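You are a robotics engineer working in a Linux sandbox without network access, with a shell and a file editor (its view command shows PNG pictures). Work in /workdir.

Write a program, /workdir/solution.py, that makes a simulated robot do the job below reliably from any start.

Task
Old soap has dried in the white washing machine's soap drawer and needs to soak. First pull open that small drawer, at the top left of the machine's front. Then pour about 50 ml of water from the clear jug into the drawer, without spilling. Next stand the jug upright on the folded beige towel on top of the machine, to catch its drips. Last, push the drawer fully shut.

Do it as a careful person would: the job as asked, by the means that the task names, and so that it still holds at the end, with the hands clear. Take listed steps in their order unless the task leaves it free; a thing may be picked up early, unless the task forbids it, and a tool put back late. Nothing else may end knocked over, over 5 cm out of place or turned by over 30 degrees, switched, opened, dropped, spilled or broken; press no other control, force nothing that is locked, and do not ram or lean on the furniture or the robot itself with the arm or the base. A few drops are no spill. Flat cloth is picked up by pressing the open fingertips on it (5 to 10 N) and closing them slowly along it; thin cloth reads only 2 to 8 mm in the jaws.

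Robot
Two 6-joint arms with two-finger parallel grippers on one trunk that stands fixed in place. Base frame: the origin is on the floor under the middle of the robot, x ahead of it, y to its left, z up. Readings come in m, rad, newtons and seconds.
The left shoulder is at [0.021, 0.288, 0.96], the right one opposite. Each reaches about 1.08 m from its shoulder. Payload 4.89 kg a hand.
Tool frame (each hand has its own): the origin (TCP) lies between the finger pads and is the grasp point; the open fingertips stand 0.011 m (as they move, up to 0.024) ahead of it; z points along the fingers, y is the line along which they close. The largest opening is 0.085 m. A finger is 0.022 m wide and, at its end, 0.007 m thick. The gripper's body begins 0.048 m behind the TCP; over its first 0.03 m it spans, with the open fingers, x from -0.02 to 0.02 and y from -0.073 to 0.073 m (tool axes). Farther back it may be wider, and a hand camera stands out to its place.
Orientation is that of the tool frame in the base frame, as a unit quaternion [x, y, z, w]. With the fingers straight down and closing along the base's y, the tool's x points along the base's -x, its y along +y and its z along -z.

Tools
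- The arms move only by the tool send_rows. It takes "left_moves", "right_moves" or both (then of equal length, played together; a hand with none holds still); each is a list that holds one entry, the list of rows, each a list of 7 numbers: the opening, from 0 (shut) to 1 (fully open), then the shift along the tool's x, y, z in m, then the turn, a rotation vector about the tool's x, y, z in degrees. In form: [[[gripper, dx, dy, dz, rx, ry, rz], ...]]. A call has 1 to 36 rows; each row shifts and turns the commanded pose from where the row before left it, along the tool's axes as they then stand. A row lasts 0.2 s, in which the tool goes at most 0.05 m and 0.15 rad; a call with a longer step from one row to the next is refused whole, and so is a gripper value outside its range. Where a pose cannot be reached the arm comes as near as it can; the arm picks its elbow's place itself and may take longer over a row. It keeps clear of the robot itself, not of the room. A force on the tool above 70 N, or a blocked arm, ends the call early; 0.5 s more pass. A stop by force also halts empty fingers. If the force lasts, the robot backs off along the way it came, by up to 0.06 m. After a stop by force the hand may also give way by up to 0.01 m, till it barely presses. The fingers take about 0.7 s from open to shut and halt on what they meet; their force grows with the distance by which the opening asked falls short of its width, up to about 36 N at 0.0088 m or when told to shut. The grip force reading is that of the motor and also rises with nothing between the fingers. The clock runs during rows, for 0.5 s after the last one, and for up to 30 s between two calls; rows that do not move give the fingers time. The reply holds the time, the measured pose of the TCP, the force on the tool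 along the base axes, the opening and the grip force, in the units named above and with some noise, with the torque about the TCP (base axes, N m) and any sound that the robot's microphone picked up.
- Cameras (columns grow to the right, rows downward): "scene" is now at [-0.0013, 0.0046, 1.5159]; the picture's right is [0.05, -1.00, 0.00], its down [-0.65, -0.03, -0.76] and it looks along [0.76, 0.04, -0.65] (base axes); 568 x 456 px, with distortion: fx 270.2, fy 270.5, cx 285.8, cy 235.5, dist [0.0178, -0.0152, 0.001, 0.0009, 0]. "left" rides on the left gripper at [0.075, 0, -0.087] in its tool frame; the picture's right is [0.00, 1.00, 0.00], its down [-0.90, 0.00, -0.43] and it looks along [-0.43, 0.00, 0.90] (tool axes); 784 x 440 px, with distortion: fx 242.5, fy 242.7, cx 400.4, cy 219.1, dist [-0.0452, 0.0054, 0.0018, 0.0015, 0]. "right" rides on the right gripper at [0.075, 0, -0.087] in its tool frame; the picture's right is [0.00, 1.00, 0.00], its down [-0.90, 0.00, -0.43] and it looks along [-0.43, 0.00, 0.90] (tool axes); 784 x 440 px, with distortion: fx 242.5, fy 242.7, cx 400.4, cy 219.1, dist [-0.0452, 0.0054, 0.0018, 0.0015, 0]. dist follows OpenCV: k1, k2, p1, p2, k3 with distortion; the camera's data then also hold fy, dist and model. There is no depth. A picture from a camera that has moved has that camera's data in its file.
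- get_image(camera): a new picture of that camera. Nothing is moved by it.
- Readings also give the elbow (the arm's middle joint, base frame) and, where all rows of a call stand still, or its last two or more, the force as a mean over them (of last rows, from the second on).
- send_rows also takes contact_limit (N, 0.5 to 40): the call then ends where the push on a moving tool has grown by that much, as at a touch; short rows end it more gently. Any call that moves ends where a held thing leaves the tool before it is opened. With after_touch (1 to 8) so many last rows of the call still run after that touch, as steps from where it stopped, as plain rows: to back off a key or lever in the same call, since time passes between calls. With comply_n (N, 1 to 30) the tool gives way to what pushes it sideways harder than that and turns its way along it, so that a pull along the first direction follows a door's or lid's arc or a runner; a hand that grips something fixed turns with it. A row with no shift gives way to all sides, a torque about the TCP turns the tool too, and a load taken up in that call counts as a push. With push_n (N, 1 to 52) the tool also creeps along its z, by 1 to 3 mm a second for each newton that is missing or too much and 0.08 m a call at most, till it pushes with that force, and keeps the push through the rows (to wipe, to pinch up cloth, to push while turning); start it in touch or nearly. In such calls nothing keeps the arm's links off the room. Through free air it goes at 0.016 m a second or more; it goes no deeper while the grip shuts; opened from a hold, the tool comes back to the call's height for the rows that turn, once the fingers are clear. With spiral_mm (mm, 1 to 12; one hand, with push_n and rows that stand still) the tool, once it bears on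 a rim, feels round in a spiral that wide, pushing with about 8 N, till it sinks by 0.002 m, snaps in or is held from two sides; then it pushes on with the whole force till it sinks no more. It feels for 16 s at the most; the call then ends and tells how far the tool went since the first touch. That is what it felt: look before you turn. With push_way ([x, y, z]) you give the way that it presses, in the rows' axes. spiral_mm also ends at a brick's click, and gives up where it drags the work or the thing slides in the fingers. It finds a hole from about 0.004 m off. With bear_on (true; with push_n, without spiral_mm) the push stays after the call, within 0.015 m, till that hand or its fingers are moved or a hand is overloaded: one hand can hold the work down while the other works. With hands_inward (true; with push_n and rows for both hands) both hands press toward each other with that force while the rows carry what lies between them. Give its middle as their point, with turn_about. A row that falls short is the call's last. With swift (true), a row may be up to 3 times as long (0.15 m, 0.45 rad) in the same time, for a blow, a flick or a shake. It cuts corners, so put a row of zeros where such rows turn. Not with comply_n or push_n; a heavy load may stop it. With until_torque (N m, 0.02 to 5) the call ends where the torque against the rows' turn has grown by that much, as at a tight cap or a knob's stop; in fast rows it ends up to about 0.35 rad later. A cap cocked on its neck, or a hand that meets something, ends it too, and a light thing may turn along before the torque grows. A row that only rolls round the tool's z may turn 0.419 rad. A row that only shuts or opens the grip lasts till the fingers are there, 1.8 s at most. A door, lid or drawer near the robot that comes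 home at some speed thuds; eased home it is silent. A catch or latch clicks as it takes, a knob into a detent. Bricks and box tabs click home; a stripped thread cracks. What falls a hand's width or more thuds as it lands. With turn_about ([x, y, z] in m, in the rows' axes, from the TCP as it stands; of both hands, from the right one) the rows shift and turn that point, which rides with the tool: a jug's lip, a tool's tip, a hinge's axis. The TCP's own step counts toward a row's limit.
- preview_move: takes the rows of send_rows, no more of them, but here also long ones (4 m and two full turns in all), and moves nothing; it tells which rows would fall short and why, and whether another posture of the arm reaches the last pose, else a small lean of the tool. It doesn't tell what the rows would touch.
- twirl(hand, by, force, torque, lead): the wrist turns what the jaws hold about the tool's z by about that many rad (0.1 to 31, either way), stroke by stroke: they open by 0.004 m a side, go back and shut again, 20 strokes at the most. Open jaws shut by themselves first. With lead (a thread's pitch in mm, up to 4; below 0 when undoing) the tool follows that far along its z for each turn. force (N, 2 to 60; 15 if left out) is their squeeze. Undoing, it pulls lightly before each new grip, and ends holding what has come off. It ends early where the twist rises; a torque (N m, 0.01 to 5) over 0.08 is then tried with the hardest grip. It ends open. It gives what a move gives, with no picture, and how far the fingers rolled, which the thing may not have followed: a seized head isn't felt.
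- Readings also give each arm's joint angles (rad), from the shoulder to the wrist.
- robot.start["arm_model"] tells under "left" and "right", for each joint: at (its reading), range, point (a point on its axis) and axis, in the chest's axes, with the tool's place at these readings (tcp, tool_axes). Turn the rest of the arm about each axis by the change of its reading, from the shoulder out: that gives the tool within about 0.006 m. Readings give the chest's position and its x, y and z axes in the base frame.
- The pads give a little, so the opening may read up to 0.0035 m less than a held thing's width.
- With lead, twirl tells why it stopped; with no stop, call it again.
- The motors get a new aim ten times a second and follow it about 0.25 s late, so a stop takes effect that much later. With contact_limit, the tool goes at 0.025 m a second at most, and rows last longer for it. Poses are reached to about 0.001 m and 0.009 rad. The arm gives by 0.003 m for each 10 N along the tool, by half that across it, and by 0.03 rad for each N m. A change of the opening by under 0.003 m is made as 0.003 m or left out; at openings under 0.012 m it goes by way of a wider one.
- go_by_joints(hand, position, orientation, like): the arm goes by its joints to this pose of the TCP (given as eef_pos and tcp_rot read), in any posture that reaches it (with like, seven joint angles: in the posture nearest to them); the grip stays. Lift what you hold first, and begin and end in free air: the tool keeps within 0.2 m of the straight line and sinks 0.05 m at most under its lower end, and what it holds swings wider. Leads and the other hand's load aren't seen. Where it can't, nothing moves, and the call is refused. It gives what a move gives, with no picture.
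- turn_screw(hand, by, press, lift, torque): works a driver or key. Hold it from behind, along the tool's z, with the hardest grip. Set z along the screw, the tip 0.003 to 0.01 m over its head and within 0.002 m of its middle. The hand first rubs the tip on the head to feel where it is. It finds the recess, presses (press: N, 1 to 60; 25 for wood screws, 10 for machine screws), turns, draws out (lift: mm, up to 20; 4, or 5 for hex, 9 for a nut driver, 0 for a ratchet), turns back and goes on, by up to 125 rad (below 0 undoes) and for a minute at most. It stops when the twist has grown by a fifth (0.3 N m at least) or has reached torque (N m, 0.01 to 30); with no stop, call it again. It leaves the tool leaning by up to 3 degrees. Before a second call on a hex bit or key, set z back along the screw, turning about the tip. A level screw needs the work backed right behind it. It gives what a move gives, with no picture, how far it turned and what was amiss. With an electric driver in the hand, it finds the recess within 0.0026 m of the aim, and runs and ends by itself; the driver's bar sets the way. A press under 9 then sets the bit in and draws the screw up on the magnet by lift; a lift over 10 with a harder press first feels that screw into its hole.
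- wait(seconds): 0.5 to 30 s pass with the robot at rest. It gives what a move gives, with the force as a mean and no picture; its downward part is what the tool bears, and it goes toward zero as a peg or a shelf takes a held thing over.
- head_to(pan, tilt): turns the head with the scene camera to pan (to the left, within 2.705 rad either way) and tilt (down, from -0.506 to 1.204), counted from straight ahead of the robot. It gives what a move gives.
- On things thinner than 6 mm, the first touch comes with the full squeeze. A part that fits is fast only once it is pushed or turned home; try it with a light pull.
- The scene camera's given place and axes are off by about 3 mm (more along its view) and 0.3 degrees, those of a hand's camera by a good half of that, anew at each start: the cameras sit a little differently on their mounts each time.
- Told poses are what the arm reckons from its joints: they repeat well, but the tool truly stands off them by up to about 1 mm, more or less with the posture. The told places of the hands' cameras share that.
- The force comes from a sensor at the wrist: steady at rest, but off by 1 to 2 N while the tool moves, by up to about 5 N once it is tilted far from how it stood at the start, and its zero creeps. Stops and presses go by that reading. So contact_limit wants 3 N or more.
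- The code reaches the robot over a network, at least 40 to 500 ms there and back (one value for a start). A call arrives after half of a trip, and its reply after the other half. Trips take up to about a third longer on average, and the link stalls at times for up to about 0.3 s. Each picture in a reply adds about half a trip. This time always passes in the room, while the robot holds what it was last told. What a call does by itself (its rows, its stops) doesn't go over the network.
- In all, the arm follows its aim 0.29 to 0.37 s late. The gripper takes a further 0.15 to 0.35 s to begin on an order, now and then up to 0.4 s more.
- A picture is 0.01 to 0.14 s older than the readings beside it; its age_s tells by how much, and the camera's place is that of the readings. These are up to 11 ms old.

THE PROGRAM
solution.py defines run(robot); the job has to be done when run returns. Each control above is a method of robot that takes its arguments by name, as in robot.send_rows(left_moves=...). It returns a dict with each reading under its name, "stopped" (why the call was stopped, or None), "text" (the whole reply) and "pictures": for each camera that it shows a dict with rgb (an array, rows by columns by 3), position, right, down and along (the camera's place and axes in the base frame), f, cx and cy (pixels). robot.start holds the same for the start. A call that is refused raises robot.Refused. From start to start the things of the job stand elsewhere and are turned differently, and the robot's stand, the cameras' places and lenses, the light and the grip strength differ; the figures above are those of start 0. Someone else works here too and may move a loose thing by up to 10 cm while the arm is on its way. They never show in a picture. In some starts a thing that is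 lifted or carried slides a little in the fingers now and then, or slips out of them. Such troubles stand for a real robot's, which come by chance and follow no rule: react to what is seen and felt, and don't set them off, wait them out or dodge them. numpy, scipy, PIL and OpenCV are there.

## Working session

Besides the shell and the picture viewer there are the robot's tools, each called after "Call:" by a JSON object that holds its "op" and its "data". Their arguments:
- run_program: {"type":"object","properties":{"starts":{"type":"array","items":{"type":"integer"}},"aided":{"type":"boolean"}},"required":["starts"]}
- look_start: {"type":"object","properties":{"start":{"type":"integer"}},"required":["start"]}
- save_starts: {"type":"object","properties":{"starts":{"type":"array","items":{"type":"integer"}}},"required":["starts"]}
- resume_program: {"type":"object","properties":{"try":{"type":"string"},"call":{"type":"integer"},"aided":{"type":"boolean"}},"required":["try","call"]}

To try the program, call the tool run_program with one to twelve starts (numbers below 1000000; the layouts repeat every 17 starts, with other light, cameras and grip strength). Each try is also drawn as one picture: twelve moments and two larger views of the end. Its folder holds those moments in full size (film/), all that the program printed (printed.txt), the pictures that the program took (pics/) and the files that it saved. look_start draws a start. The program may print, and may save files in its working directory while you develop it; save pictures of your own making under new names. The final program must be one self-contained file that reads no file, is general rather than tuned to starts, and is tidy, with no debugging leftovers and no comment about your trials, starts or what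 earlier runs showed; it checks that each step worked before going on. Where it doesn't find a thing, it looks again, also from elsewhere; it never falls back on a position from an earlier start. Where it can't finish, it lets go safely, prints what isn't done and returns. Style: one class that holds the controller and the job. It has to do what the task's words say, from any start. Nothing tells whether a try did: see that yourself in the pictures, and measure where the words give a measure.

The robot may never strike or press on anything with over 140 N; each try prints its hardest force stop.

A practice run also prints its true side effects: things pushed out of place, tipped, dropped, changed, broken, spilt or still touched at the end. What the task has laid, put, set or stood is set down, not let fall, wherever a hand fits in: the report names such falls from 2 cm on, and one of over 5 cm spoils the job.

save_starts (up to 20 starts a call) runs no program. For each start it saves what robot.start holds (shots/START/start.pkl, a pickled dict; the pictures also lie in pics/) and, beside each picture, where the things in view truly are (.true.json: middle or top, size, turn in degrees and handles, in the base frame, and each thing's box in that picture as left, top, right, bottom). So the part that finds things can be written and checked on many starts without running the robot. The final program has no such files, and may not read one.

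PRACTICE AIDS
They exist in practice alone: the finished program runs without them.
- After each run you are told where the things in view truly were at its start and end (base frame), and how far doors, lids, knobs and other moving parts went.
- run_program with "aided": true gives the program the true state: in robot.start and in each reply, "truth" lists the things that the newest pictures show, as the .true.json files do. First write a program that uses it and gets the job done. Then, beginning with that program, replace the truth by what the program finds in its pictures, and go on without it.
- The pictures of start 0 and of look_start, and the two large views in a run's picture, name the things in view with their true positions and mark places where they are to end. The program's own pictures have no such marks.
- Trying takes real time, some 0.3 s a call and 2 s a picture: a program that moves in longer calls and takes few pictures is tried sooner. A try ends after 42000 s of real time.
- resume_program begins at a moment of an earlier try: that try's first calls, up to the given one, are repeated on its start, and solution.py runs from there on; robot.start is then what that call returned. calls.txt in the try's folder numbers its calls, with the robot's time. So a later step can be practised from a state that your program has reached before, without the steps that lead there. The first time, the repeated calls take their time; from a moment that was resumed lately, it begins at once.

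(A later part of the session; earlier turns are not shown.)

```bash
cd /workdir; cat dev/p3_see.py
```

```text
    # ---- Reading pictures ----

    def look(self, camera):
        return dict(self.robot.get_image(camera=camera)["pictures"][camera], camera=camera)

    @staticmethod
    def viewpoint(target, distance, slope, bearing):
        """Tool pose whose camera looks down at the target by slope degrees, clear of the fingers."""
        return (shift(target) @ pointing(slope, bearing) @ shift(0, 0, -distance)
                @ turn(1, np.radians(7)) @ shift(-HAND_CAMERA))

    def look_at(self, hand, target, bearing):
        """A hand camera's picture of the target from about this bearing."""
        choices = grid([0.26, 0.32, 0.39, 0.47], [60, 50, 40], bearing + np.array([0, -15, 15]))
        poses = np.array([self.viewpoint(target, *choice) for choice in choices])
        clear = np.flatnonzero(self.leeway(hand, poses, grip=1.0) > 0.025)
        if not len(clear):
            return None
        self.grip[hand] = 1.0
        self.travel(hand, poses[clear[0]])
        return self.look(hand)

    @staticmethod
    def project(picture, points):
        """Pixels of the points, as complex numbers: column + i row."""
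        axes = np.transpose([picture["right"], picture["down"], picture["along"]])
        local = (points - np.asarray(picture["position"])) @ axes
        spot = (local[..., 0] + 1j * local[..., 1]) / np.maximum(local[..., 2], 1e-3)
        k1, k2, p1, p2, k3 = picture["dist"]
        square = np.minimum(spot.real ** 2 + spot.imag ** 2, 5)
        spot = (spot * (1 + square * (k1 + square * (k2 + square * k3)) + 2 * (p2 * spot.real + p1 * spot.imag))
                + square * (p2 + 1j * p1))
        return picture["f"] * spot.real + picture["cx"] - 0.5 + 1j * (picture["fy"] * spot.imag + picture["cy"] - 0.5)

    @staticmethod
    def sample(image, pixels):
        flat = np.pad(pixels.ravel(), (0, -pixels.size % 1024)).astype(np.complex64)
        values = cv2.remap(image, flat.view(np.float32).reshape(-1, 1024, 2), None, cv2.INTER_LINEAR)
        return values.reshape(-1, *image.shape[2:])[:pixels.size].reshape(pixels.shape + image.shape[2:])

    @staticmethod
    def fingers(picture):
        """Where a hand camera's own dark fingers hide the view."""
        dark = (cv2.GaussianBlur(picture["rgb"].max(2), (0, 0), 1.5) < 45).astype(np.uint8)
        dark[:int(picture["cy"]) + 12] = 0
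        return (cv2.dilate(dark, np.ones((7, 7), np.uint8)) > 0) & (picture["camera"] in SIDE)

    def slopes(self, picture, blur, mix=(0.6, 0.3, 0.1)):
        """The gradient of a mix of the colours, scaled so that faint and strong edges count alike."""
        light = np.log(picture["rgb"].astype(np.float32) + 12) @ np.float32(mix)
        light = cv2.GaussianBlur(light, (0, 0), blur) - 0.8 * cv2.GaussianBlur(light, (0, 0), 4 * blur)
        slopes = np.dstack([cv2.Sobel(light, cv2.CV_32F, 1, 0), cv2.Sobel(light, cv2.CV_32F, 0, 1)]) * blur / 8
        slopes /= np.sqrt(cv2.GaussianBlur((slopes ** 2).sum(2), (0, 0), 3 * blur) + 0.004 ** 2)[..., None]
        slopes[self.fingers(picture)] = 0
        return slopes

    def grain(self, picture, blur):
        """The run of fine edges whichever side is brighter: their gradient with its angle doubled."""
        slopes = self.slopes(picture, 1.0).view(np.complex64)
        return cv2.GaussianBlur((slopes ** 2 / (np.abs(slopes) + 1e-6)).view(np.float32), (0, 0), blur)

    def traced(self, picture, field, path):
        pixels = self.project(picture, path)
        steps = np.diff(pixels)
        values = self.sample(field, pixels[..., 1:] - steps / 2).view(np.complex64)[..., 0]
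        return values, steps / (np.abs(steps) + 1e-9)

    def across(self, picture, slopes, path):
        """For each step of the path, how clearly the picture is brighter on its left."""
        values, steps = self.traced(picture, slopes, path)
        return (values.conj() * steps).imag

    def along(self, picture, grain, path):
        """For each step of the path, how clearly an edge runs along it."""
        values, steps = self.traced(picture, grain, path)
        return -(values.conj() * steps ** 2).real

    def climb(self, score, guess, spread, rounds=10, count=150):
        """The parameters near the guess with the highest score, by the cross-entropy method."""
        mean, cover = np.array(guess, float), np.diag(np.square(spread))
        for _ in range(rounds):
            tries = self.random.multivariate_normal(mean, cover, count)
            tries[0] = mean
            best = tries[np.argsort(-score(tries))[:count // 10]]
            cover = 0.2 * cover + 0.8 * (best - mean).T @ (best - mean) / len(best)
            mean = best.mean(0)
        return mean, score(mean[None])[0]

    def silhouette(self, picture, points):
        pixels = self.project(picture, points)
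        corners = np.clip(np.stack([pixels.real, pixels.imag], -1), -3000, 3000)
        mask = np.zeros(picture["rgb"].shape[:2], np.uint8)
        return cv2.fillConvexPoly(mask, cv2.convexHull((corners * 8).astype(np.int32)), 1, shift=3)

    def tints(self, picture):
        """How much redder and bluer than the machine's top each pixel is, and whether an arm or the jug hides it."""
        hidden = self.fingers(picture)
        if picture["camera"] == "scene":
            ball = np.vstack([np.roll(ring(0.9, 0, 8), axis, 1) for axis in range(3)])
            for hand in SIDE:
                for centre, radius in zip(*self.balls(hand, self.aim[hand], self.grip[hand])):
                    if np.dot(centre - picture["position"], picture["along"]) > 0.1:
                        hidden |= self.silhouette(picture, centre + radius * ball) > 0
        jug = self.held_jug() if self.holder else self.jug
        if jug is not None:
            for part in (self.jug_points()[:-12], grid([0.05, 0.1], [-0.008, 0.008], [0.04, 0.145])):
                hidden |= self.silhouette(picture, apply(jug, part)) > 0
        rgb = cv2.GaussianBlur(picture["rgb"].astype(np.float32), (0, 0), 1)
        tints = np.log((rgb[..., ::2] + 8) / (rgb[..., 1:2] + 8))
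        glare = rgb.max(2) > 249
        top = self.silhouette(picture, apply(self.machine, grid([0.03, 0.56], [-0.48, 0.1], [TOP - 0.1, TOP]))) > 0
        tints -= np.median(tints[top & ~hidden & ~glare], 0)
        tints[glare & (tints[..., 1] > -0.05) | (rgb.max(2) < 35)] = 0
        return tints[..., 0], tints[..., 1], hidden

    def cover(self, picture, signs, shape, poses):
        """For each pose, the evidence that the shape's silhouette covers, in square metres."""
        pixel = np.dot(poses[:, :3, 3].mean(0) - picture["position"], picture["along"]) / picture["f"]
        counts = [np.vdot(signs, self.silhouette(picture, points)) for points in apply(poses, shape)]
        return pixel ** 2 * np.array(counts)

    def spot(self, picture, signs, shape):
        """The place on the machine's top where the inside of the shape shows the most evidence, or None."""
        poses = self.machine @ shift(grid(np.arange(0.06, 0.54, 0.01), np.arange(-0.52, 0.1, 0.01), [TOP]))
        inside = np.vstack([shape.mean(0) + (shape - shape.mean(0)) * part for part in (0.3, 0.6, 0.9)])
        scores = self.sample(signs, self.project(picture, apply(poses, inside))).mean(1)
        return poses[scores.argmax()] if scores.max() > 0.15 else None

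    # ---- Seeing the machine, the towel and the bottle ----

    def machine_score(self, picture, blur):
        front, left, right, back, low = 0.0265, 0.109, -0.487, 0.575, 0.03
        paths = [outline([(front, left, TOP), (front, left, low), (front, right, low), (front, right, TOP),
                          (back, right, TOP), (back, left, TOP), (front, left, TOP), (front, right, TOP)], 0.04),
                 outline([(0.021, -0.314, 0.816), (0.021, -0.462, 0.816), (0.021, -0.462, 0.786),
                          (0.021, -0.314, 0.786), (0.021, -0.314, 0.816)], 0.02)]
        slopes = self.slopes(picture, blur)
        return lambda places: np.hstack([self.across(picture, slopes, apply(planar(places), path))
                                         for path in paths]).mean(1)

    def find_machine(self):
        places = grid(np.arange(0.4, 0.95, 0.02), np.arange(-0.3, 0.45, 0.02), np.radians(np.arange(-21, 22, 3)))
        for pan, tilt in ((-0.08, 0.75), (0.2, 0.85), (-0.35, 0.85)):
            self.state = self.robot.head_to(pan=pan, tilt=tilt)
            picture = self.look("scene")
            guess = places[np.argmax(self.machine_score(picture, 3)(places))]
            place, score = self.climb(self.machine_score(picture, 1.5), guess, [0.012, 0.012, 0.03])
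            if score > 1.0:
                self.machine = planar(place)
                return
        raise RuntimeError("the washing machine is not in sight")

    def refine_machine(self, picture):
        place = [*self.machine[:2, 3], heading(self.machine)]
        for blur, spread in ((3, 0.008), (1.2, 0.002)):
            place, score = self.climb(self.machine_score(picture, blur), place, [spread, spread, 2 * spread])
        if score < 0.8:
            raise RuntimeError("the machine's front does not look as expected from close by")
        self.machine = planar(place)

    def seen_opening(self, picture):
        """How far the drawer stands out, by the bright top of its front; too little to show that counts as shut."""
        paths = [outline([(0.023, -0.105, 0.822), (0.041, -0.105, 0.822), (0.041, 0.105, 0.822),
                          (0.023, 0.105, 0.822), (0.023, 0.105, 0.735)], 0.005),
                 outline([(0.075, 0.082, 0.814), (0.047, 0.082, 0.814)], 0.005)]
        openings, slopes = np.arange(0.03, 0.205, 0.001), self.slopes(picture, 2)
        scores = np.hstack([self.across(picture, slopes, apply(self.machine @ shift(-openings, 0, 0), path))
                            for path in paths]).mean(1)
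        return openings[scores.argmax()] if scores.max() > 0.7 else 0.0

    def locate(self, pictures, colour, shape, last, turns):
        """The pose of a thing of this colour and shape on the top, sought near its last one, or None."""
        evidence = [np.clip(colour(red, blue), hidden - 1.0, 1).astype(np.float32)
                    for red, blue, hidden in map(self.tints, pictures)]
        guess = self.spot(pictures[0], evidence[0], shape) if last is None else last
        if guess is None:
            return None

        def score(places):
            return (sum(self.cover(picture, signs, shape, guess @ planar(places))
                        for picture, signs in zip(pictures, evidence)) - 0.02 * norm(places * [1, 1, 0.02], axis=1))

        fits = []
        for angles in turns:
            places = grid(*[np.linspace(-0.08, 0.08, 5)] * 2, np.radians(angles))
            fits.append(self.climb(score, places[np.argmax(score(places))], [0.02, 0.02, 0.03 * len(angles)], 7, 60))
        place, area = max(fits, key=lambda fit: fit[1])
        return guess @ planar(place) if area > 0.004 else None

    def see_bottle(self, pictures):
        shape = np.vstack([grid([-0.04, 0.04], [-0.076, 0.076], [0, 0.19]), grid([0], [-0.025, 0.03], [0.28])])
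        seen = self.locate(pictures, lambda red, blue: np.maximum(10 * np.minimum(blue, 2 * red) - 1, -0.4),
                           shape, self.bottle, [[0]])
        self.bottle = self.bottle if seen is None else seen

    def see_towel(self, pictures):
        shape = np.vstack([grid([-x, x], [-0.082, 0.082], [z])
                           for x, z in ((0.1, 0), (0.112, 0.02), (0.085, 0.045), (0.03, 0.054))])
        seen = self.locate(pictures, lambda red, blue: np.minimum(0.5 * red - blue - 0.065, blue + 0.26) / 0.03,
                           shape, self.towel, [range(-36, 37, 18), range(54, 127, 18)])
        self.towel = self.towel if seen is None else seen
        return seen is not None

    # ---- Seeing the jug ----

    def standing(self, poses):
        """The poses made upright and put on what lies under them, the towel or the machine's top."""
        local = np.abs((inv(self.towel) @ poses)[..., :2, 3])
        height = np.where(np.all(local < [0.11, 0.08], -1), TOWEL_PRESSED, TOP)
        return shift(poses[..., 0, 3], poses[..., 1, 3], height) @ turn(2, heading(poses))

    def glimpse_jug(self, picture):
        """Roughly where the jug stands, by the tint of its water, or None."""
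        red, blue, hidden = self.tints(picture)
        signs = np.where(hidden, 0, np.clip(np.minimum(-red - 0.02, blue + 0.08) / 0.04, -1, 1)).astype(np.float32)
        return self.spot(picture, signs, np.vstack([ring(0.06, height, 8)[1:] for height in (0, 0.04, 0.08, 0.16)]))

    @staticmethod
    def jug_outline(picture, poses):
        """Paths of the rim's two edges, the wall's outer and inner outlines and the near side of the foot."""
        eye = apply(inv(poses), [picture["position"]])[..., 0, :]
        facing = np.arctan2(eye[..., 1], eye[..., 0])[..., None]
        spread = np.arccos(np.minimum(radius_at(eye[..., 2]) / norm(eye[..., :2], axis=-1), 1))[..., None]
        nearness = RIM_RADIUS / norm(eye - JUG_HEIGHT * Z, axis=-1)[..., None]
        around = np.linspace(-np.pi, np.pi, 51)
        paths = [polar(FOOT_RADIUS, facing + spread * np.linspace(-1, 1, 15), 0.002)]
        for inset, heights in ((0, np.linspace(0.01, JUG_HEIGHT, 19)), (WALL, np.linspace(0.08, JUG_HEIGHT, 10))):
            paths += [polar(radius_at(heights) - inset, facing + way * spread, heights) for way in (1, -1)]
            paths.append(polar(RIM_RADIUS - inset, facing + around - nearness * np.sin(around), JUG_HEIGHT))
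        return [apply(poses, path) for path in paths]

    @staticmethod
    def handle_outline(picture, poses):
        bends = np.array([[0.057, 0, 0.039], [0.0895, 0, 0.05], [0.093, 0, 0.134], [0.057, 0, 0.143]])
        paths = []
        for start, end, count in zip(bends, bends[1:], (6, 13, 6)):
            core = apply(poses, start + (end - start) * np.linspace(0.1, 0.9, count)[:, None])
            aside = np.cross(core - picture["position"], core[..., -1:, :] - core[..., :1, :])
            paths += [core + radius * aside / norm(aside, axis=-1, keepdims=True) for radius in (0.0051, -0.0051)]
        return paths

    @staticmethod
    def water_line(poses, level):
        """Path along which water that stands this high on the jug's axis meets the wall."""
        angles, up = np.linspace(0, 2 * np.pi, 61), poses[..., 2, :3, None]
        rise = (up[..., 0, :] * np.cos(angles) + up[..., 1, :] * np.sin(angles)) / up[..., 2, :]
        heights = (np.asarray(level)[..., None] - (FOOT_RADIUS - WALL) * rise) / (1 + FLARE * rise)
        return apply(poses, polar(radius_at(heights) - 0.8 * WALL, angles, heights))

    def match(self, picture, grain, paths):
        return np.concatenate([self.along(picture, grain, path) for path in paths], -1).mean(-1)

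    def fit_jug(self, picture, guess, reach):
        """The upright jug within reach of the guess that fits the picture best, and how well."""
        steps = np.arange(-reach, reach + 1e-3, 0.004)
        poses = self.standing(shift(grid(steps, steps, [0])) @ guess)
        scores = self.match(picture, self.grain(picture, 2.5), self.jug_outline(picture, poses))
        grains, fits = [self.grain(picture, blur) for blur in (1.5, 0.5)], []
        for pose in poses[np.argsort(-scores)[:4]]:
            offset = np.zeros(3)
            for grain, spread in zip(grains, (0.003, 0.0007)):
                offset, score = self.climb(
                    lambda offsets: self.match(picture, grain, self.jug_outline(picture, shift(offsets) @ pose)),
                    offset, [spread] * 3, 7, 100)
            fits.append((shift(offset) @ pose, score))
        return max(fits, key=lambda fit: fit[1])

    def fit_handle(self, pictures, poses):
        """The bearing of the handle, from pictures and the jug's place in each."""
        turns, scores = np.radians(np.arange(0, 360, 2)), 0
        for picture, pose in zip(pictures, poses):
            paths = self.handle_outline(picture, shift(pose[:3, 3]) @ turn(2, turns))
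            scores += self.match(picture, self.grain(picture, 1), paths)
        return turns[np.argmax(scores)]

    def fit_hold(self, picture, upright=True):
        """The pose of the jug in the hand, how well it fits and, if it is upright, the level of its water."""
        pivot = turn(2, np.arctan2(self.hold[1, 3], self.hold[0, 3])) @ shift(PINCH_RADIUS, 0, self.hold[2, 3])
        pinched, levels = self.held_jug() @ pivot, np.arange(0.035, 0.115, 0.0005)
        grains = [self.grain(picture, blur) for blur in (2, 1.1, 0.5)]
        fine = self.slopes(picture, 1.5)
        broad = self.slopes(picture, 2.5) + self.slopes(picture, 2.5, (1.3, -0.8, -0.5))

        def posed(slides):
            return pinched @ turn(0, slides[..., 3]) @ turn(1, slides[..., 4]) @ shift(slides[..., :3]) @ inv(pivot)

        def score(slides, grain):
            poses = posed(slides)
            water = -self.across(picture, fine, self.water_line(poses, slides[:, 5])).mean(1) if upright else 0.6
            edge_on = np.maximum(JUG_HEIGHT + 0.009 - apply(inv(poses), [picture["position"]])[:, 0, 2], 0)
            return (0.72 * self.match(picture, grain, self.jug_outline(picture, poses)) + 0.2 * water
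                    - 30 * edge_on - 0.25 * norm(slides[:, 3:5], axis=1))

        far = grid([0], [-0.003, 0, 0.003], np.arange(-0.03, 0.007, 0.003),
                   np.radians(np.arange(-12, 13, 2)), np.radians(np.arange(-8, 5, 2)), [0])
        far = far[np.argsort(-self.match(picture, grains[0], self.jug_outline(picture, posed(far))))[:4]]
        spread, fits = np.array([0.001, 0.0015, 0.0015, 0.015, 0.01, 0.002]), []
        for slide in [np.zeros(6), *far, *self.random.normal(0, 1.5 * spread, (6 if upright else 2, 6))]:
            slide[5] = levels[np.argmin(self.across(picture, broad, self.water_line(posed(slide), levels)).mean(1))]
            for grain, part in zip(grains, (1, 0.4, 0.2)):
                slide, fit = self.climb(lambda slides: score(slides, grain), slide, part * spread, 6, 100)
            fits.append((slide, fit))
        best, _ = max(fits, key=lambda fit: fit[1])
        slide, fit = self.climb(lambda slides: score(slides, grains[-1]), best, 0.2 * spread, 15)
        return posed(slide), fit, slide[5]
```

```bash
cd /workdir; ls; ls -d */020* ; for d in $(ls -d */020*); do echo == $d; grep -n -E "weight|gauge|tip|HOLD|Poured" $d/printed.txt | cut -c1-110; done 2>&1 | head -220
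```

```text
dev
pics
runs
shots
solution.py
start0
runs/020_start46
runs/020_start47
runs/020_start48
runs/020_start49
runs/020_start50
runs/020_start51
== runs/020_start46
52:  weight -0.09 (-0.09) grip 0.0
55:  weight 7.35 (7.44) grip 27.9
57: HOLD score 0.52 level 0.0762 (501 ml) z 0.1393 tilt 1.1 change [ 1.1  0.3 -0. ] foot [ 0.2337 -0.017   0.8
61:  weight 6.59 (6.68) grip 27.8
63: HOLD score 0.68 level 0.0749 (491 ml) z 0.1394 tilt 0.9 change [-0.6 -0.7 -0. ] foot [ 0.0964 -0.0602  0.8
65:  weight 6.56 (6.65) grip 27.9
67:  weight 5.92 (6.01) grip 27.0
69:  weight 1.75 (1.84) grip 28.0
89:  weight -0.22 (-0.13) grip 0.0
92:  weight 6.93 (7.15) grip 26.7
94: HOLD score 0.61 level 0.0742 (486 ml) z 0.1367 tilt 6.7 change [-5.6  3.1  0.2] foot [ 0.0848 -0.0606  0.8
97:  weight 6.34 (6.56) grip 26.2
99: HOLD score 0.48 level 0.0753 (494 ml) z 0.1373 tilt 2.9 change [ 0.6  2.6 -0. ] foot [-0.0492 -0.0096  0.8
101:  weight 6.34 (6.56) grip 26.5
103: HOLD score 0.52 level 0.0753 (494 ml) z 0.1375 tilt 0.3 change [ 0.2 -0.3  0. ] foot [-0.0576 -0.0069  0.
105:> gauge
106: shot 19 gauge right
107: HOLD score 0.52 level 0.0754 (495 ml) z 0.1379 tilt 0.4 change [ 0.2  0.1 -0. ] foot [-0.0576 -0.0074  0.
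108: shot 20 gauge right
109: HOLD score 0.52 level 0.0754 (495 ml) z 0.1378 tilt 0.4 change [0. 0. 0.] foot [-0.0576 -0.0075  0.8703] 
110: shot 21 gauge right
111: HOLD score 0.53 level 0.0754 (495 ml) z 0.1378 tilt 0.4 change [-0. -0.  0.] foot [-0.0575 -0.0074  0.870
112:< gauge 495.08986149384333
115:> tip 0 59.8 65.0
118: HOLD score 0.57 level 0.0817 (541 ml) z 0.1375 tilt 48.3 change [ 3.2  1.5 -0. ] foot [-0.0529  0.2116  0
121:  weight 5.87 (6.09) grip 25.6
122:< tip True
123:> gauge
124: shot 23 gauge right
125: HOLD score 0.49 level 0.0687 (447 ml) z 0.1377 tilt 2.9 change [-2.7  0.1  0. ] foot [-0.0571 -0.0004  0.
126: shot 24 gauge right
127: HOLD score 0.51 level 0.0687 (446 ml) z 0.1376 tilt 2.9 change [-0. -0.  0.] foot [-0.0571 -0.0004  0.867
128: shot 25 gauge right
129: HOLD score 0.50 level 0.0685 (445 ml) z 0.1376 tilt 3.1 change [-0.1 -0.1 -0. ] foot [-0.0571 -0.0003  0.
130:< gauge 446.2002021682785
131:Poured about 49 ml.
134:  weight 6.04 (6.26) grip 24.9
136: HOLD score 0.58 level 0.0673 (436 ml) z 0.1412 tilt 2.5 change [-0.1  2.6 -0. ] foot [ 0.1449 -0.3127  0.
141:  weight 6.03 (6.25) grip 25.0
143:  weight 5.49 (5.71) grip 24.6
145:  weight 0.53 (0.75) grip 24.3
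== runs/020_start47
49:  weight 1.08 (1.08) grip 0.0
52:  weight 7.41 (6.33) grip 19.2
54: HOLD score 0.60 level 0.0759 (498 ml) z 0.1359 tilt 1.2 change [-0.8  0.8  0. ] foot [0.1479 0.0522 0.8684
57:  weight 7.77 (6.69) grip 20.0
59: HOLD score 0.54 level 0.0765 (503 ml) z 0.1372 tilt 4.5 change [-4.5 -0.2  0.1] foot [-0.0579  0.0035  0.8
61:  weight 7.41 (6.33) grip 20.1
63: HOLD score 0.61 level 0.0763 (501 ml) z 0.1370 tilt 0.7 change [-0.7  0.2  0. ] foot [-0.0566 -0.0054  0.8
65:> gauge
66: shot 13 gauge right
67: HOLD score 0.61 level 0.0763 (501 ml) z 0.1369 tilt 0.8 change [-0.  0.  0.] foot [-0.0567 -0.0053  0.8697
68: shot 14 gauge right
69: HOLD score 0.60 level 0.0763 (502 ml) z 0.1372 tilt 0.8 change [ 0. -0.  0.] foot [-0.0566 -0.0054  0.8695
70: shot 15 gauge right
71: HOLD score 0.62 level 0.0764 (502 ml) z 0.1371 tilt 0.8 change [ 0.  0. -0.] foot [-0.0566 -0.0054  0.8696
72:< gauge 501.7574369054829
75:> tip 0 59.5 64.8
78: HOLD score 0.58 level 0.0785 (517 ml) z 0.1376 tilt 45.5 change [ 5.6  2.5 -0. ] foot [-0.0492  0.2064  0.
81:  weight 7.52 (6.44) grip 19.3
82:< tip True
83:> gauge
84: shot 17 gauge right
85: HOLD score 0.53 level 0.0703 (458 ml) z 0.1389 tilt 3.8 change [-3.6 -0.5  0. ] foot [-0.0579  0.0016  0.8
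86: shot 18 gauge right
87: HOLD score 0.54 level 0.0704 (459 ml) z 0.1389 tilt 3.8 change [-0. -0. -0.] foot [-0.058   0.0016  0.8655
88: shot 19 gauge right
89: HOLD score 0.53 level 0.0703 (458 ml) z 0.1389 tilt 3.8 change [-0. -0.  0.] foot [-0.058   0.0017  0.8655
90:< gauge 458.5108174524338
91:Poured about 43 ml.
94:  weight 7.28 (6.20) grip 19.6
96: HOLD score 0.57 level 0.0699 (455 ml) z 0.1375 tilt 2.2 change [-2.2 -0.2  0. ] foot [ 0.1986 -0.2494  0.9
101:  weight 7.28 (6.20) grip 19.8
103:  weight 7.05 (5.97) grip 20.2
105:  weight 3.10 (2.02) grip 19.6
107:  weight 4.19 (3.11) grip 19.5
109:  weight 0.69 (-0.39) grip 19.5
== runs/020_start48
49:  weight 0.86 (0.86) grip 0.0
52:  weight 6.91 (6.05) grip 36.2
54: HOLD score 0.70 level 0.0674 (437 ml) z 0.1343 tilt 1.1 change [-1.2 -0.5 -0. ] foot [ 0.0883 -0.0203  0.8
57:  weight 6.06 (5.20) grip 36.1
59: HOLD score 0.63 level 0.0667 (432 ml) z 0.1347 tilt 0.6 change [-0.3 -0.5 -0. ] foot [-0.0741 -0.011   0.8
61:> gauge
62: shot 12 gauge right
63: HOLD score 0.63 level 0.0666 (431 ml) z 0.1348 tilt 0.7 change [-0.1  0.  -0. ] foot [-0.0739 -0.0111  0.8
64: shot 13 gauge right
65: HOLD score 0.62 level 0.0665 (431 ml) z 0.1347 tilt 0.7 change [ 0. -0.  0.] foot [-0.0739 -0.0111  0.8695
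66: shot 14 gauge right
67: HOLD score 0.62 level 0.0665 (431 ml) z 0.1347 tilt 0.7 change [-0. -0. -0.] foot [-0.0739 -0.0111  0.8695
68:< gauge 431.1950097724141
71:> tip 20 62.5 67.8
74: HOLD score 0.62 level 0.0573 (366 ml) z 0.1355 tilt 54.6 change [-0.  -0.1  0. ] foot [-0.1111  0.2123  0.
77:  weight 5.54 (4.68) grip 36.0
78:< tip True
79:> gauge
80: shot 16 gauge right
81: HOLD score 0.59 level 0.0595 (381 ml) z 0.1350 tilt 0.3 change [ 0.1 -0.2  0. ] foot [-0.0753 -0.0084  0.8
82: shot 17 gauge right
83: HOLD score 0.59 level 0.0595 (381 ml) z 0.1350 tilt 0.3 change [-0. -0. -0.] foot [-0.0752 -0.0084  0.8704
84: shot 18 gauge right
85: HOLD score 0.59 level 0.0594 (380 ml) z 0.1349 tilt 0.2 change [-0.1  0.  -0. ] foot [-0.0751 -0.0085  0.8
86:< gauge 380.4145650847852
87:Poured about 51 ml.
90:  weight 5.80 (4.94) grip 36.1
92: HOLD score 0.75 level 0.0595 (381 ml) z 0.1345 tilt 0.3 change [ 0.3  0.  -0. ] foot [ 0.1728 -0.2414  0.9
97:  weight 5.78 (4.92) grip 35.7
99:  weight 5.40 (4.54) grip 35.6
101:  weight 1.33 (0.47) grip 35.7
== runs/020_start49
49:  weight -0.83 (-0.83) grip 0.1
52:  weight 5.42 (6.25) grip 25.2
54: HOLD score 0.73 level 0.0677 (439 ml) z 0.1380 tilt 5.7 change [ 1.3 -5.5  0.1] foot [ 0.1821 -0.1413  0.8
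57:  weight 5.63 (6.46) grip 24.0
59: HOLD score 0.53 level 0.0680 (442 ml) z 0.1399 tilt 2.2 change [-1.7 -1.5 -0. ] foot [-0.0512 -0.0082  0.8
61:> gauge
62: shot 12 gauge right
63: HOLD score 0.54 level 0.0683 (444 ml) z 0.1399 tilt 2.1 change [-0.   0.2  0. ] foot [-0.0518 -0.0081  0.8
64: shot 13 gauge right
65: HOLD score 0.54 level 0.0681 (442 ml) z 0.1400 tilt 2.2 change [ 0.  -0.1  0. ] foot [-0.0513 -0.0083  0.8
66: shot 14 gauge right
67: HOLD score 0.54 level 0.0680 (442 ml) z 0.1400 tilt 2.2 change [-0. -0.  0.] foot [-0.0512 -0.0083  0.8688
68:< gauge 442.5904694506306
71:> tip 0 62.1 67.3
74: HOLD score 0.66 level 0.0935 (627 ml) z 0.1420 tilt 50.5 change [-4.6 -0.3 -0.1] foot [-0.0487  0.2142  0.
77:  weight 5.28 (6.11) grip 21.2
78:< tip True
79:> gauge
80: shot 16 gauge right
81: HOLD score 0.49 level 0.0594 (380 ml) z 0.1457 tilt 4.8 change [-1.8 -4.4  0. ] foot [-0.0443 -0.0045  0.8
82: shot 17 gauge right
83: HOLD score 0.53 level 0.0577 (368 ml) z 0.1454 tilt 5.1 change [-0.2 -0.3 -0. ] foot [-0.0431 -0.0044  0.8
84: shot 18 gauge right
85: HOLD score 0.51 level 0.0579 (369 ml) z 0.1455 tilt 5.2 change [ 0.  -0.1  0. ] foot [-0.043  -0.0044  0.8
86: shot 19 gauge right
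87: HOLD score 0.53 level 0.0581 (371 ml) z 0.1455 tilt 5.2 change [-0.  0.  0.] foot [-0.0431 -0.0044  0.8662
88:< gauge 369.35365956413165
89:Poured about 73 ml.
92:  weight 5.67 (6.50) grip 21.4
94: HOLD score 0.67 level 0.0585 (374 ml) z 0.1551 tilt 0.2 change [-0.  -0.1  0. ] foot [ 0.1514 -0.3583  0.9
99:  weight 5.73 (6.56) grip 21.6
101:  weight 5.62 (6.45) grip 21.6
103:  weight 0.99 (1.82) grip 21.8
== runs/020_start50
49:  weight -0.77 (-0.77) grip 0.1
52:  weight 5.89 (6.66) grip 32.2
54: HOLD score 0.51 level 0.0773 (508 ml) z 0.1363 tilt 0.8 change [ 0.7  0.5 -0. ] foot [ 0.205  -0.011   0.8
57:  weight 6.04 (6.81) grip 31.8
59: HOLD score 0.61 level 0.0784 (516 ml) z 0.1374 tilt 4.1 change [-2.8  3.   0.1] foot [-0.0677 -0.0027  0.8
61:  weight 5.58 (6.35) grip 32.1
63: HOLD score 0.62 level 0.0783 (516 ml) z 0.1371 tilt 0.2 change [-0.1  0.1  0. ] foot [-0.0659 -0.0079  0.8
65:> gauge
66: shot 13 gauge right
67: HOLD score 0.61 level 0.0783 (516 ml) z 0.1370 tilt 0.2 change [-0.  0. -0.] foot [-0.0659 -0.0078  0.8703
68: shot 14 gauge right
69: HOLD score 0.61 level 0.0783 (516 ml) z 0.1371 tilt 0.2 change [0.1 0.  0. ] foot [-0.0659 -0.0081  0.8702
70: shot 15 gauge right
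71: HOLD score 0.60 level 0.0783 (516 ml) z 0.1372 tilt 0.2 change [ 0.  0. -0.] foot [-0.0659 -0.0082  0.8702
72:< gauge 515.9694042117935
75:> tip 10 58.9 64.1
78: HOLD score 0.62 level 0.0697 (454 ml) z 0.1372 tilt 49.1 change [ 1.7  0.6 -0. ] foot [-0.0824  0.2118  0.
81:  weight 5.39 (6.16) grip 30.8
82:< tip True
83:> gauge
84: shot 17 gauge right
85: HOLD score 0.60 level 0.0721 (471 ml) z 0.1374 tilt 0.6 change [-0.4  0.2  0. ] foot [-0.0651 -0.0048  0.8
86: shot 18 gauge right
87: HOLD score 0.59 level 0.0720 (470 ml) z 0.1375 tilt 0.6 change [-0.  0.  0.] foot [-0.065  -0.0049  0.8695
88: shot 19 gauge right
89: HOLD score 0.60 level 0.0720 (471 ml) z 0.1376 tilt 0.6 change [ 0. -0.  0.] foot [-0.0651 -0.0049  0.8695
90:< gauge 470.55414278308297
91:Poured about 45 ml.
94:  weight 5.26 (6.03) grip 31.2
96: HOLD score 0.68 level 0.0720 (471 ml) z 0.1371 tilt 0.9 change [-0.7  0.3  0. ] foot [ 0.1585 -0.3097  0.9
101:  weight 5.27 (6.04) grip 31.4
103:  weight 5.14 (5.91) grip 31.2
105:  weight 0.02 (0.79) grip 31.5
== runs/020_start51
49:  weight -0.16 (-0.16) grip 0.2
52:  weight 7.63 (7.79) grip 33.6
54: HOLD score 0.64 level 0.0837 (555 ml) z 0.1340 tilt 2.5 change [ 0.4 -2.1  0. ] foot [ 0.1585 -0.0515  0.8
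57:  weight 7.37 (7.53) grip 34.0
59: HOLD score 0.60 level 0.0848 (564 ml) z 0.1343 tilt 3.9 change [ 0.9 -3.7  0.1] foot [-0.0517  0.0006  0.8
61:  weight 7.67 (7.83) grip 33.7
63: HOLD score 0.58 level 0.0846 (562 ml) z 0.1343 tilt 0.4 change [ 0.1 -0.3  0. ] foot [-0.0562 -0.0064  0.8
65:> gauge
66: shot 13 gauge right
67: HOLD score 0.58 level 0.0846 (562 ml) z 0.1342 tilt 0.4 change [ 0. -0.  0.] foot [-0.0562 -0.0063  0.8698
68: shot 14 gauge right
69: HOLD score 0.58 level 0.0847 (563 ml) z 0.1348 tilt 0.2 change [-0.3  0.3  0. ] foot [-0.0564 -0.0074  0.8
70: shot 15 gauge right
71: HOLD score 0.58 level 0.0846 (562 ml) z 0.1342 tilt 0.4 change [ 0.3 -0.3  0. ] foot [-0.0562 -0.0064  0.8
72:< gauge 562.2252129276599
75:> tip 0 56.7 62.1
78: HOLD score 0.62 level 0.0861 (573 ml) z 0.1347 tilt 43.7 change [-4.3  2.4 -0. ] foot [-0.0513  0.2047  0.
81:  weight 6.85 (7.01) grip 33.2
82:< tip True
83:> gauge
84: shot 17 gauge right
85: HOLD score 0.61 level 0.0778 (512 ml) z 0.1344 tilt 0.7 change [ 0.5 -0.6  0. ] foot [-0.0568 -0.0044  0.8
86: shot 18 gauge right
87: HOLD score 0.59 level 0.0778 (512 ml) z 0.1345 tilt 0.8 change [ 0.1  0.  -0. ] foot [-0.0569 -0.0043  0.8
88: shot 19 gauge right
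89: HOLD score 0.60 level 0.0778 (512 ml) z 0.1344 tilt 0.7 change [0.  0.1 0. ] foot [-0.0571 -0.0043  0.8697
90:< gauge 512.1952946179352
91:Poured about 50 ml.
94:  weight 7.35 (7.51) grip 32.9
96: HOLD score 0.64 level 0.0774 (510 ml) z 0.1339 tilt 0.6 change [ 0.6 -0.3  0. ] foot [ 0.1926 -0.3114  0.9
101:  weight 7.36 (7.52) grip 32.7
103:  weight 6.44 (6.60) grip 32.8
105:  weight 1.46 (1.62) grip 32.9
```

```bash
cd /workdir; ls runs | tr '\n' ' '; echo; cat dev/w_exp.py | head -60; cat dev/w_exp2.py | head -60
```

```text
002_start0 003_start0 004_start0 005_start0 006_start0 007_start0 008_start0 009_start19 009_start24 009_start29 010_start18 010_start20 010_start21 010_start22 010_start23 010_start25 010_start26 010_start27 010_start28 010_start30 010_start31 010_start32 011_start27 012_start27 013_start19 013_start20 013_start21 013_start22 013_start23 013_start24 013_start25 013_start26 013_start27 013_start28 013_start29 013_start31 014_start1 014_start10 014_start11 014_start13 014_start14 014_start15 014_start16 014_start3 014_start5 014_start6 014_start8 014_start9 015_start19 016_start19 017_start19 018_start19 019_start34 019_start35 019_start36 019_start37 019_start38 019_start39 019_start40 019_start41 019_start42 019_start43 019_start44 019_start45 020_start46 020_start47 020_start48 020_start49 020_start50 020_start51 021_start49 022_start10 022_start2 022_start23 022_start3 022_start4 022_start5 022_start7 022_start9 

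import pickle, time, sys
np.set_printoptions(precision=4, suppress=True, linewidth=200)
class Dev(SoapDrawerJob):
    def __init__(s, robot):
        super().__init__(robot); s.T={}; s.n=0; s.t0=time.time(); s.note(robot.start)
    def note(s, rep):
        for t in rep.get('truth') or []: s.T[t['name']]=t
    def loc(s,P): return (P if s.machine is None else inv(s.machine)@P)[:3,3]
    def play(s, hand, poses, **kw):
        try: r=super().play(hand, poses, **kw)
        finally:
            st=s.state; print('  %s t%.1f w%.0f n%d'%(hand[0],st['time'],time.time()-s.t0,len(poses)), s.loc(s.measured(hand)), 'F',st[hand+'_contact_force'],'w',st[hand+'_width'],kw or '',(st['stopped'] or '')[:70],[l for l in st['text'].split('\n') if 'ound' in l] or '')
        return r
    def look(s, camera):
        rep=s.robot.get_image(camera=camera); s.note(rep); s.n+=1; p=dict(rep['pictures'][camera],camera=camera); tag=sys._getframe(1).f_code.co_name.replace('_','')
        pickle.dump(dict(pic=p,truth=dict(s.T),state={k:v for k,v in s.state.items() if k!='pictures'},aim=dict(s.aim),grip=dict(s.grip),hold=s.hold,holder=s.holder,machine=s.machine,opening=s.opening,jug=s.jug,towel=s.towel,bottle=s.bottle,empty_weight=s.empty_weight),open('shot_%02d_%s_%s.pkl'%(s.n,tag,camera),'wb'))
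        print(' shot',s.n,tag,camera)
        return p
    def weight(s,hand):
        w=super().weight(hand); print('  weight %.2f (%.2f)'%(w,w-s.empty_weight),'grip',s.state[hand+'_grasp_force']); return w
    def fit_hold(s,p,upright=True):
        pose,score,level=super().fit_hold(p,upright); h=inv(pose)@s.aim[s.holder]
        print(' HOLD score %.2f level %.4f (%.0f ml) z %.4f tilt %.1f'%(score,level,s.volume(level),h[2,3],np.degrees(np.arccos(pose[2,2]))),'change',np.round(Rotation.from_matrix((inv(s.held_jug())@pose)[:3,:3]).as_rotvec(degrees=True),1),'foot',s.loc(pose),'true tilt',s.T.get('water jug',{}).get('tilt'))
        return pose,score,level
    def fit_jug(s,p,g,r):
        pose,score=super().fit_jug(p,g,r); j=s.T.get('water jug'); e=''
        if j: e=(pose-shift(*j['centre'][:2],j['foot_top_z'][0])@turn(2,np.radians(j['yaw']))@shift(0.024,0,0))[:3,3]
        print(' JUG %.2f'%score,s.loc(pose),'err',e); return pose,score
    def seen_opening(s,p):
        o=super().seen_opening(p); print(' OPENING %.3f'%o,s.T.get('washing machine soap drawer',{}).get('now')); return o
    def see_towel(s,ps):
        r=super().see_towel(ps); t=s.T.get('folded hand towel')
        print(' TOWEL',r,s.towel is not None and (s.loc(s.towel),t and s.towel[:2,3]-t['centre'][:2])); return r
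def wrap(name):
    def f(s,*a):
        print('>',name,*[np.round(x,1) for x in a if np.isscalar(x) and not isinstance(x,str)]); r=getattr(SoapDrawerJob,name)(s,*a)
        if np.isscalar(r): print('<',name,r)
        return r
    setattr(Dev,name,f)
for n in 'survey find_jug open_drawer pull_by_grip pull_by_wall shut_drawer take set_down after_slip put_aside fetch bring_over_drawer gauge tip hover_over_towel stands_on_towel let_go'.split(): wrap(n)
VAR={252.2:(-0.057,0.035,0.010,2.9,5),304.4:(-0.057,0.035,0.010,2.9,5),242.3:(-0.057,0.06,0.007,2.9,5),241.9:(-0.057,0.06,0.007,2.9,5),282.9:(-0.057,0.06,0.007,2.9,5),
     287.6:(-0.085,0.06,0.007,2.9,5),250.7:(-0.085,0.06,0.007,2.9,5),289.2:(-0.057,0.066,0.005,2.9,5),251.4:(-0.057,0.066,0.005,2.9,5),
     239.9:(-0.057,0.06,0.007,1.7,20),267.4:(-0.057,0.06,0.007,1.7,20),256.0:(-0.057,0.06,0.007,4.2,1)}
def run(robot):
    global NARROW_GAP
    x,y,NARROW_GAP,ex,nh=VAR[round(robot.start['pictures']['scene']['f'],1)]; LIP[:]=x,y
    print('VARIANT',x,y,NARROW_GAP,ex,nh)
    d=Dev(robot); d.get_ready(); d.open_drawer(); swing=d.bring_over_drawer()
    d.travel('left',d.machine@d.viewpoint([-0.057,0.09,0.82],0.33,20,-55)); d.aim['left']=d.rest_pose('left')
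    eased=lambda a,b,n:a+(b-a)*(1-np.cos(np.linspace(0,np.pi,n+1)[1:]))/2
    def tilt(hold,a,g=WIDE_GAP,**o): return d.play('right',d.pouring(hold,swing,np.array(a),np.array(g))@hold,**o)
    v=d.gauge(); d.look('left')
    for k in range(2):
        pause=d.brimming_tilt(v)-8; peak=d.brimming_tilt(v-50)+ex
        if tilt(d.hold,eased(0,pause,22),contact_limit=10): break
        pose,score,_=d.fit_hold(d.look('right'),upright=False); hold=inv(pose)@d.aim['right'] if score>0.38 else d.hold
        d.slide('right',d.pouring(hold,swing,pause,NARROW_GAP)@hold,stride=0.008,spin=0.03,eased=True,contact_limit=6)
        if k==0:
            d.look('left')

import pickle, time, sys
np.set_printoptions(precision=4, suppress=True, linewidth=200)
class Dev(SoapDrawerJob):
    def __init__(s, robot):
        super().__init__(robot); s.T={}; s.n=0; s.t0=time.time(); s.note(robot.start)
    def note(s, rep):
        for t in rep.get('truth') or []: s.T[t['name']]=t
    def loc(s,P): return (P if s.machine is None else inv(s.machine)@P)[:3,3]
    def play(s, hand, poses, **kw):
        try: r=super().play(hand, poses, **kw)
        finally:
            st=s.state; print('  %s t%.1f w%.0f n%d'%(hand[0],st['time'],time.time()-s.t0,len(poses)), s.loc(s.measured(hand)), 'F',st[hand+'_contact_force'],'w',st[hand+'_width'],kw or '',(st['stopped'] or '')[:70],[l for l in st['text'].split('\n') if 'ound' in l] or '')
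        return r
    def look(s, camera):
        rep=s.robot.get_image(camera=camera); s.note(rep); s.n+=1; p=dict(rep['pictures'][camera],camera=camera); tag=sys._getframe(1).f_code.co_name.replace('_','')
        pickle.dump(dict(pic=p,truth=dict(s.T),state={k:v for k,v in s.state.items() if k!='pictures'},aim=dict(s.aim),grip=dict(s.grip),hold=s.hold,holder=s.holder,machine=s.machine,opening=s.opening,jug=s.jug,towel=s.towel,bottle=s.bottle,empty_weight=s.empty_weight),open('shot_%02d_%s_%s.pkl'%(s.n,tag,camera),'wb'))
        print(' shot',s.n,tag,camera)
        return p
    def weight(s,hand):
        w=super().weight(hand); print('  weight %.2f (%.2f)'%(w,w-s.empty_weight),'grip',s.state[hand+'_grasp_force']); return w
    def fit_hold(s,p,upright=True):
        pose,score,level=super().fit_hold(p,upright); h=inv(pose)@s.aim[s.holder]
        print(' HOLD score %.2f level %.4f (%.0f ml) z %.4f tilt %.1f'%(score,level,s.volume(level),h[2,3],np.degrees(np.arccos(pose[2,2]))),'change',np.round(Rotation.from_matrix((inv(s.held_jug())@pose)[:3,:3]).as_rotvec(degrees=True),1),'foot',s.loc(pose),'true tilt',s.T.get('water jug',{}).get('tilt'))
        return pose,score,level
    def fit_jug(s,p,g,r):
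        pose,score=super().fit_jug(p,g,r); j=s.T.get('water jug'); e=''
        if j: e=(pose-shift(*j['centre'][:2],j['foot_top_z'][0])@turn(2,np.radians(j['yaw']))@shift(0.024,0,0))[:3,3]
        print(' JUG %.2f'%score,s.loc(pose),'err',e); return pose,score
    def seen_opening(s,p):
        o=super().seen_opening(p); print(' OPENING %.3f'%o,s.T.get('washing machine soap drawer',{}).get('now')); return o
    def see_towel(s,ps):
        r=super().see_towel(ps); t=s.T.get('folded hand towel')
        print(' TOWEL',r,s.towel is not None and (s.loc(s.towel),t and s.towel[:2,3]-t['centre'][:2])); return r
def wrap(name):
    def f(s,*a):
        print('>',name,*[np.round(x,1) for x in a if np.isscalar(x) and not isinstance(x,str)]); r=getattr(SoapDrawerJob,name)(s,*a)
        if np.isscalar(r): print('<',name,r)
        return r
    setattr(Dev,name,f)
for n in 'survey find_jug open_drawer pull_by_grip pull_by_wall shut_drawer take set_down after_slip put_aside fetch bring_over_drawer gauge tip hover_over_towel stands_on_towel let_go'.split(): wrap(n)
def run(robot):
    d=Dev(robot); d.holder="right"; d.grip["right"]=0; d.opening=0.18; d.empty_weight=-0.83
    d.machine=np.array([[0.9982523778463922, -0.059094755469700756, 0.0, 0.5677953807270337], [0.059094755469700756, 0.9982523778463922, 0.0, 0.17647803061685877], [0.0, 0.0, 1.0, 0.0], [0.0, 0.0, 0.0, 1.0]])
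    d.hold=np.array([[-0.8679221244382344, 0.4916955749181313, 0.07033240729954411, 0.028116003285729718], [0.4884126775016493, 0.8706000580707295, -0.05923339719206019, 0.045551580115379686], [-0.09035619716594148, -0.01705873656431978, -0.9957634041982759, 0.14196242205234538], [0.0, 0.0, 0.0, 1.0]])
    d.towel=np.array([[0.9981982794003627, 0.06000162499595929, 0.0, 0.739781280935166], [-0.06000162499595929, 0.9981982794003625, 0.0, -0.1720032742296063], [0.0, 0.0, 1.0, 0.85], [0.0, 0.0, 0.0, 1.0]])
    d.bottle=np.array([[0.9904989738951722, -0.13752011748326604, 0.0, 0.9821478728129978], [0.13752011748326606, 0.9904989738951722, 0.0, 0.09138505321987478], [0.0, 0.0, 1.0, 0.85], [0.0, 0.0, 0.0, 1.0]])
    d.jug=np.array([[0.8290375725550416, -0.5591929034707469, 0.0, 0.7529258607602907], [0.5591929034707469, 0.8290375725550416, 0.0, 0.03689194607960825], [0.0, 0.0, 1.0, 0.85], [0.0, 0.0, 0.0, 1.0]])
    eased=lambda a,b,n:a+(b-a)*(1-np.cos(np.linspace(0,np.pi,n+1)[1:]))/2
    d.look('right')
    tilts = [*eased(54.1, 67.3, 7), *[67.3] * 3]
    d.send("right", d.pouring(d.hold,0,np.array(tilts),NARROW_GAP)@d.hold); print(d.state['text'])
    d.look('right')
```

```bash
cd /workdir; cat > dev/g12.py <<'E'
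import glob,re,sys
for d in sorted(glob.glob('runs/0*')):
    try: L=open(d+'/printed.txt').read().split('\n')
    except: continue
    for i,l in enumerate(L):
        if l.startswith('> tip'):
            wb=[x for x in L[:i] if 'weight' in x][-1:]; wa=[x for x in L[i:] if 'weight' in x][:1]
            gb=[x for x in L[:i] if x.startswith('< gauge')][-1:]; ga=[x for x in L[i:] if x.startswith('< gauge')][:1]
            j=[k for k in range(i,len(L)) if L[k].startswith('< tip')]
            if not (wb and wa and gb and ga and j): continue
            ch=[re.search(r'change (\[.*?\])',x).group(1) for x in L[i:j[0]] if 'HOLD' in x]
            print(d,'dW %.0f ml'%((float(wb[0].split()[1])-float(wa[0].split()[1]))/0.00981),'dG %.0f'%(float(gb[0].split()[2])-float(ga[0].split()[2])),ch)
E
python3 dev/g12.py
```

```text
runs/019_start34 dW 31 ml dG 55 ['[-0.2  0.5  0. ]']
runs/019_start35 dW 102 ml dG 48 ['[-4.2  1.9 -0. ]']
runs/019_start36 dW 28 ml dG 64 ['[0.2 0.1 0. ]']
runs/019_start37 dW 71 ml dG 44 ['[-3.9  1.2 -0. ]']
runs/019_start38 dW 35 ml dG 45 ['[ 2.2  2.7 -0.1]']
runs/019_start39 dW 87 ml dG 42 ['[ 3.5  1.4 -0. ]']
runs/019_start40 dW 72 ml dG 46 ['[-2.   4.2 -0. ]']
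runs/019_start41 dW 134 ml dG 52 ['[1.1 0.3 0. ]']
runs/019_start42 dW 61 ml dG 48 ['[0.  0.1 0. ]']
runs/019_start43 dW 48 ml dG 49 ['[0.5 0.1 0. ]']
runs/019_start44 dW 47 ml dG 48 ['[ 2.3  1.5 -0. ]']
runs/019_start45 dW 51 ml dG 29 ['[ 1.  -0.7  0. ]']
runs/019_start45 dW -7 ml dG 24 ['[0.4 0.1 0. ]']
runs/020_start46 dW 48 ml dG 49 ['[ 3.2  1.5 -0. ]']
runs/020_start47 dW -11 ml dG 43 ['[ 5.6  2.5 -0. ]']
runs/020_start48 dW 53 ml dG 51 ['[-0.  -0.1  0. ]']
runs/020_start49 dW 36 ml dG 73 ['[-4.6 -0.3 -0.1]']
runs/020_start50 dW 19 ml dG 45 ['[ 1.7  0.6 -0. ]']
runs/020_start51 dW 84 ml dG 50 ['[-4.3  2.4 -0. ]']
```

```bash
cd /workdir; cat dev/g10.py; cat dev/off.py; cat dev/g7.py
```

```text
from off import *
s=build('p5_job'); ims=[]; levels=np.arange(0.035,0.115,0.0001)
for r in sorted(sum([glob.glob('/workdir/runs/'+a) for a in sys.argv[1:]],[])):
    txt=open(r+'/printed.txt').read()
    if 'stands_on_towel True' not in txt: continue
    g=[float(x) for x in re.findall(r'< gauge ([\d.]+)',txt)]; fs=sorted(glob.glob(r+'/shot_*lookat*')); V=[]
    for f in fs[:2]+fs[-2:]:
        d=pickle.load(open(f,'rb')); p=restore(s,d); pose,sc=s.fit_jug(p,s.jug,0.06)
        w=s.across(p,s.slopes(p,1.0)+s.slopes(p,1.5,(1.3,-0.8,-0.5)),s.water_line(pose,levels)).mean(1); lv=levels[w.argmin()]; V.append(s.volume(lv))
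        if r[-2:]=='49':
            c=proj(p,apply(pose,[[0,0,0.085]]))[0]; im,o=zoom(p,c,75,100,3); draw(im,p,s.water_line(pose,lv)[::2],col=(0,0,255),k=3,o=o,dots=True); ims.append(cv2.copyMakeBorder(im,0,600-im.shape[0],0,450-im.shape[1],0))
    print(r[-2:],'in hand %.0f -> %.0f = %.0f'%(g[0],g[-1],g[0]-g[-1]),'| standing',np.round(V),'= %.0f'%(np.mean(V[:2])-np.mean(V[2:])))
if ims: save('/tmp/z.png',ims,4)
from data import *
import time
G={}
def build(*parts):
    src=''.join(open('/workdir/dev/%s.py'%n).read() for n in ('p0_head','p1_arm','p2_plan','p3_see')+parts)
    exec(compile(src,'all','exec'),G); C=G['SoapDrawerJob']; s=C.__new__(C); s.random=np.random.default_rng(0); s.machine=s.jug=s.towel=s.bottle=None; s.opening=0; return s
def use(s,d):
    s.state=d['state']; s.aim=d['aim']; s.grip=d['grip']; s.hold=d['hold']; s.holder=d['holder']
    return dict(d['pic'],camera='scene' if d['pic']['rgb'].shape[1]<600 else 'right')
def shot(r,n): return pickle.load(open(glob.glob('/workdir/runs/%s/shot_%02d_*.pkl'%(r.replace('_','_start'),n))[0],'rb'))
def restore(s,d):
    p=use(s,d)
    for k in ('machine','jug','towel','bottle','opening'): setattr(s,k,d[k])
    return d['pic'] if 'camera' in d['pic'] else p
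import sys,glob,pickle,re
exec(open('/workdir/solution.py').read().split('import pickle, time, sys')[0])
np.set_printoptions(precision=2,suppress=True)
def dec(h):
    piv=turn(2,np.arctan2(h[1,3],h[0,3])); T=inv(piv)@h; up=inv(T)[:3,2]; side=np.sign(T[0,1])
    return '%5.1f %5.2f %5.1f'%(np.degrees(np.arctan2(-up[0],-up[2])),side*np.degrees(np.arcsin(up[1])),h[2,3]*1e3)
for d in sorted(glob.glob('/workdir/runs/'+sys.argv[1])):
    txt=open(d+'/printed.txt').read()
    g=[float(x) for x in re.findall(r'< gauge ([\d.]+)',txt)]
    if len(g)<2: continue
    n=int(re.search(r'> tip.*?shot (\d+)',txt,re.S).group(1)); S=[pickle.load(open(glob.glob(d+'/shot_%02d_*'%k)[0],'rb')) for k in (n,n+1,n+3)]
    j=SoapDrawerJob.__new__(SoapDrawerJob); j.random=np.random.default_rng(0); j.aim=S[0]['aim']; j.hold=S[0]['hold']; j.holder='right'
    pose,sc,_=j.fit_hold(S[0]['pic'],False); hp=inv(pose)@j.aim['right']
    print(d[-2:],'dose %.0f full %.0f'%(g[0]-g[1],g[0]),'| pre',dec(S[0]['hold']),'| pause',dec(hp),'| post',dec(S[2]['hold']),'| w',[s['state']['right_width'] for s in S[:2]],S[0]['state']['right_grasp_force'])
```

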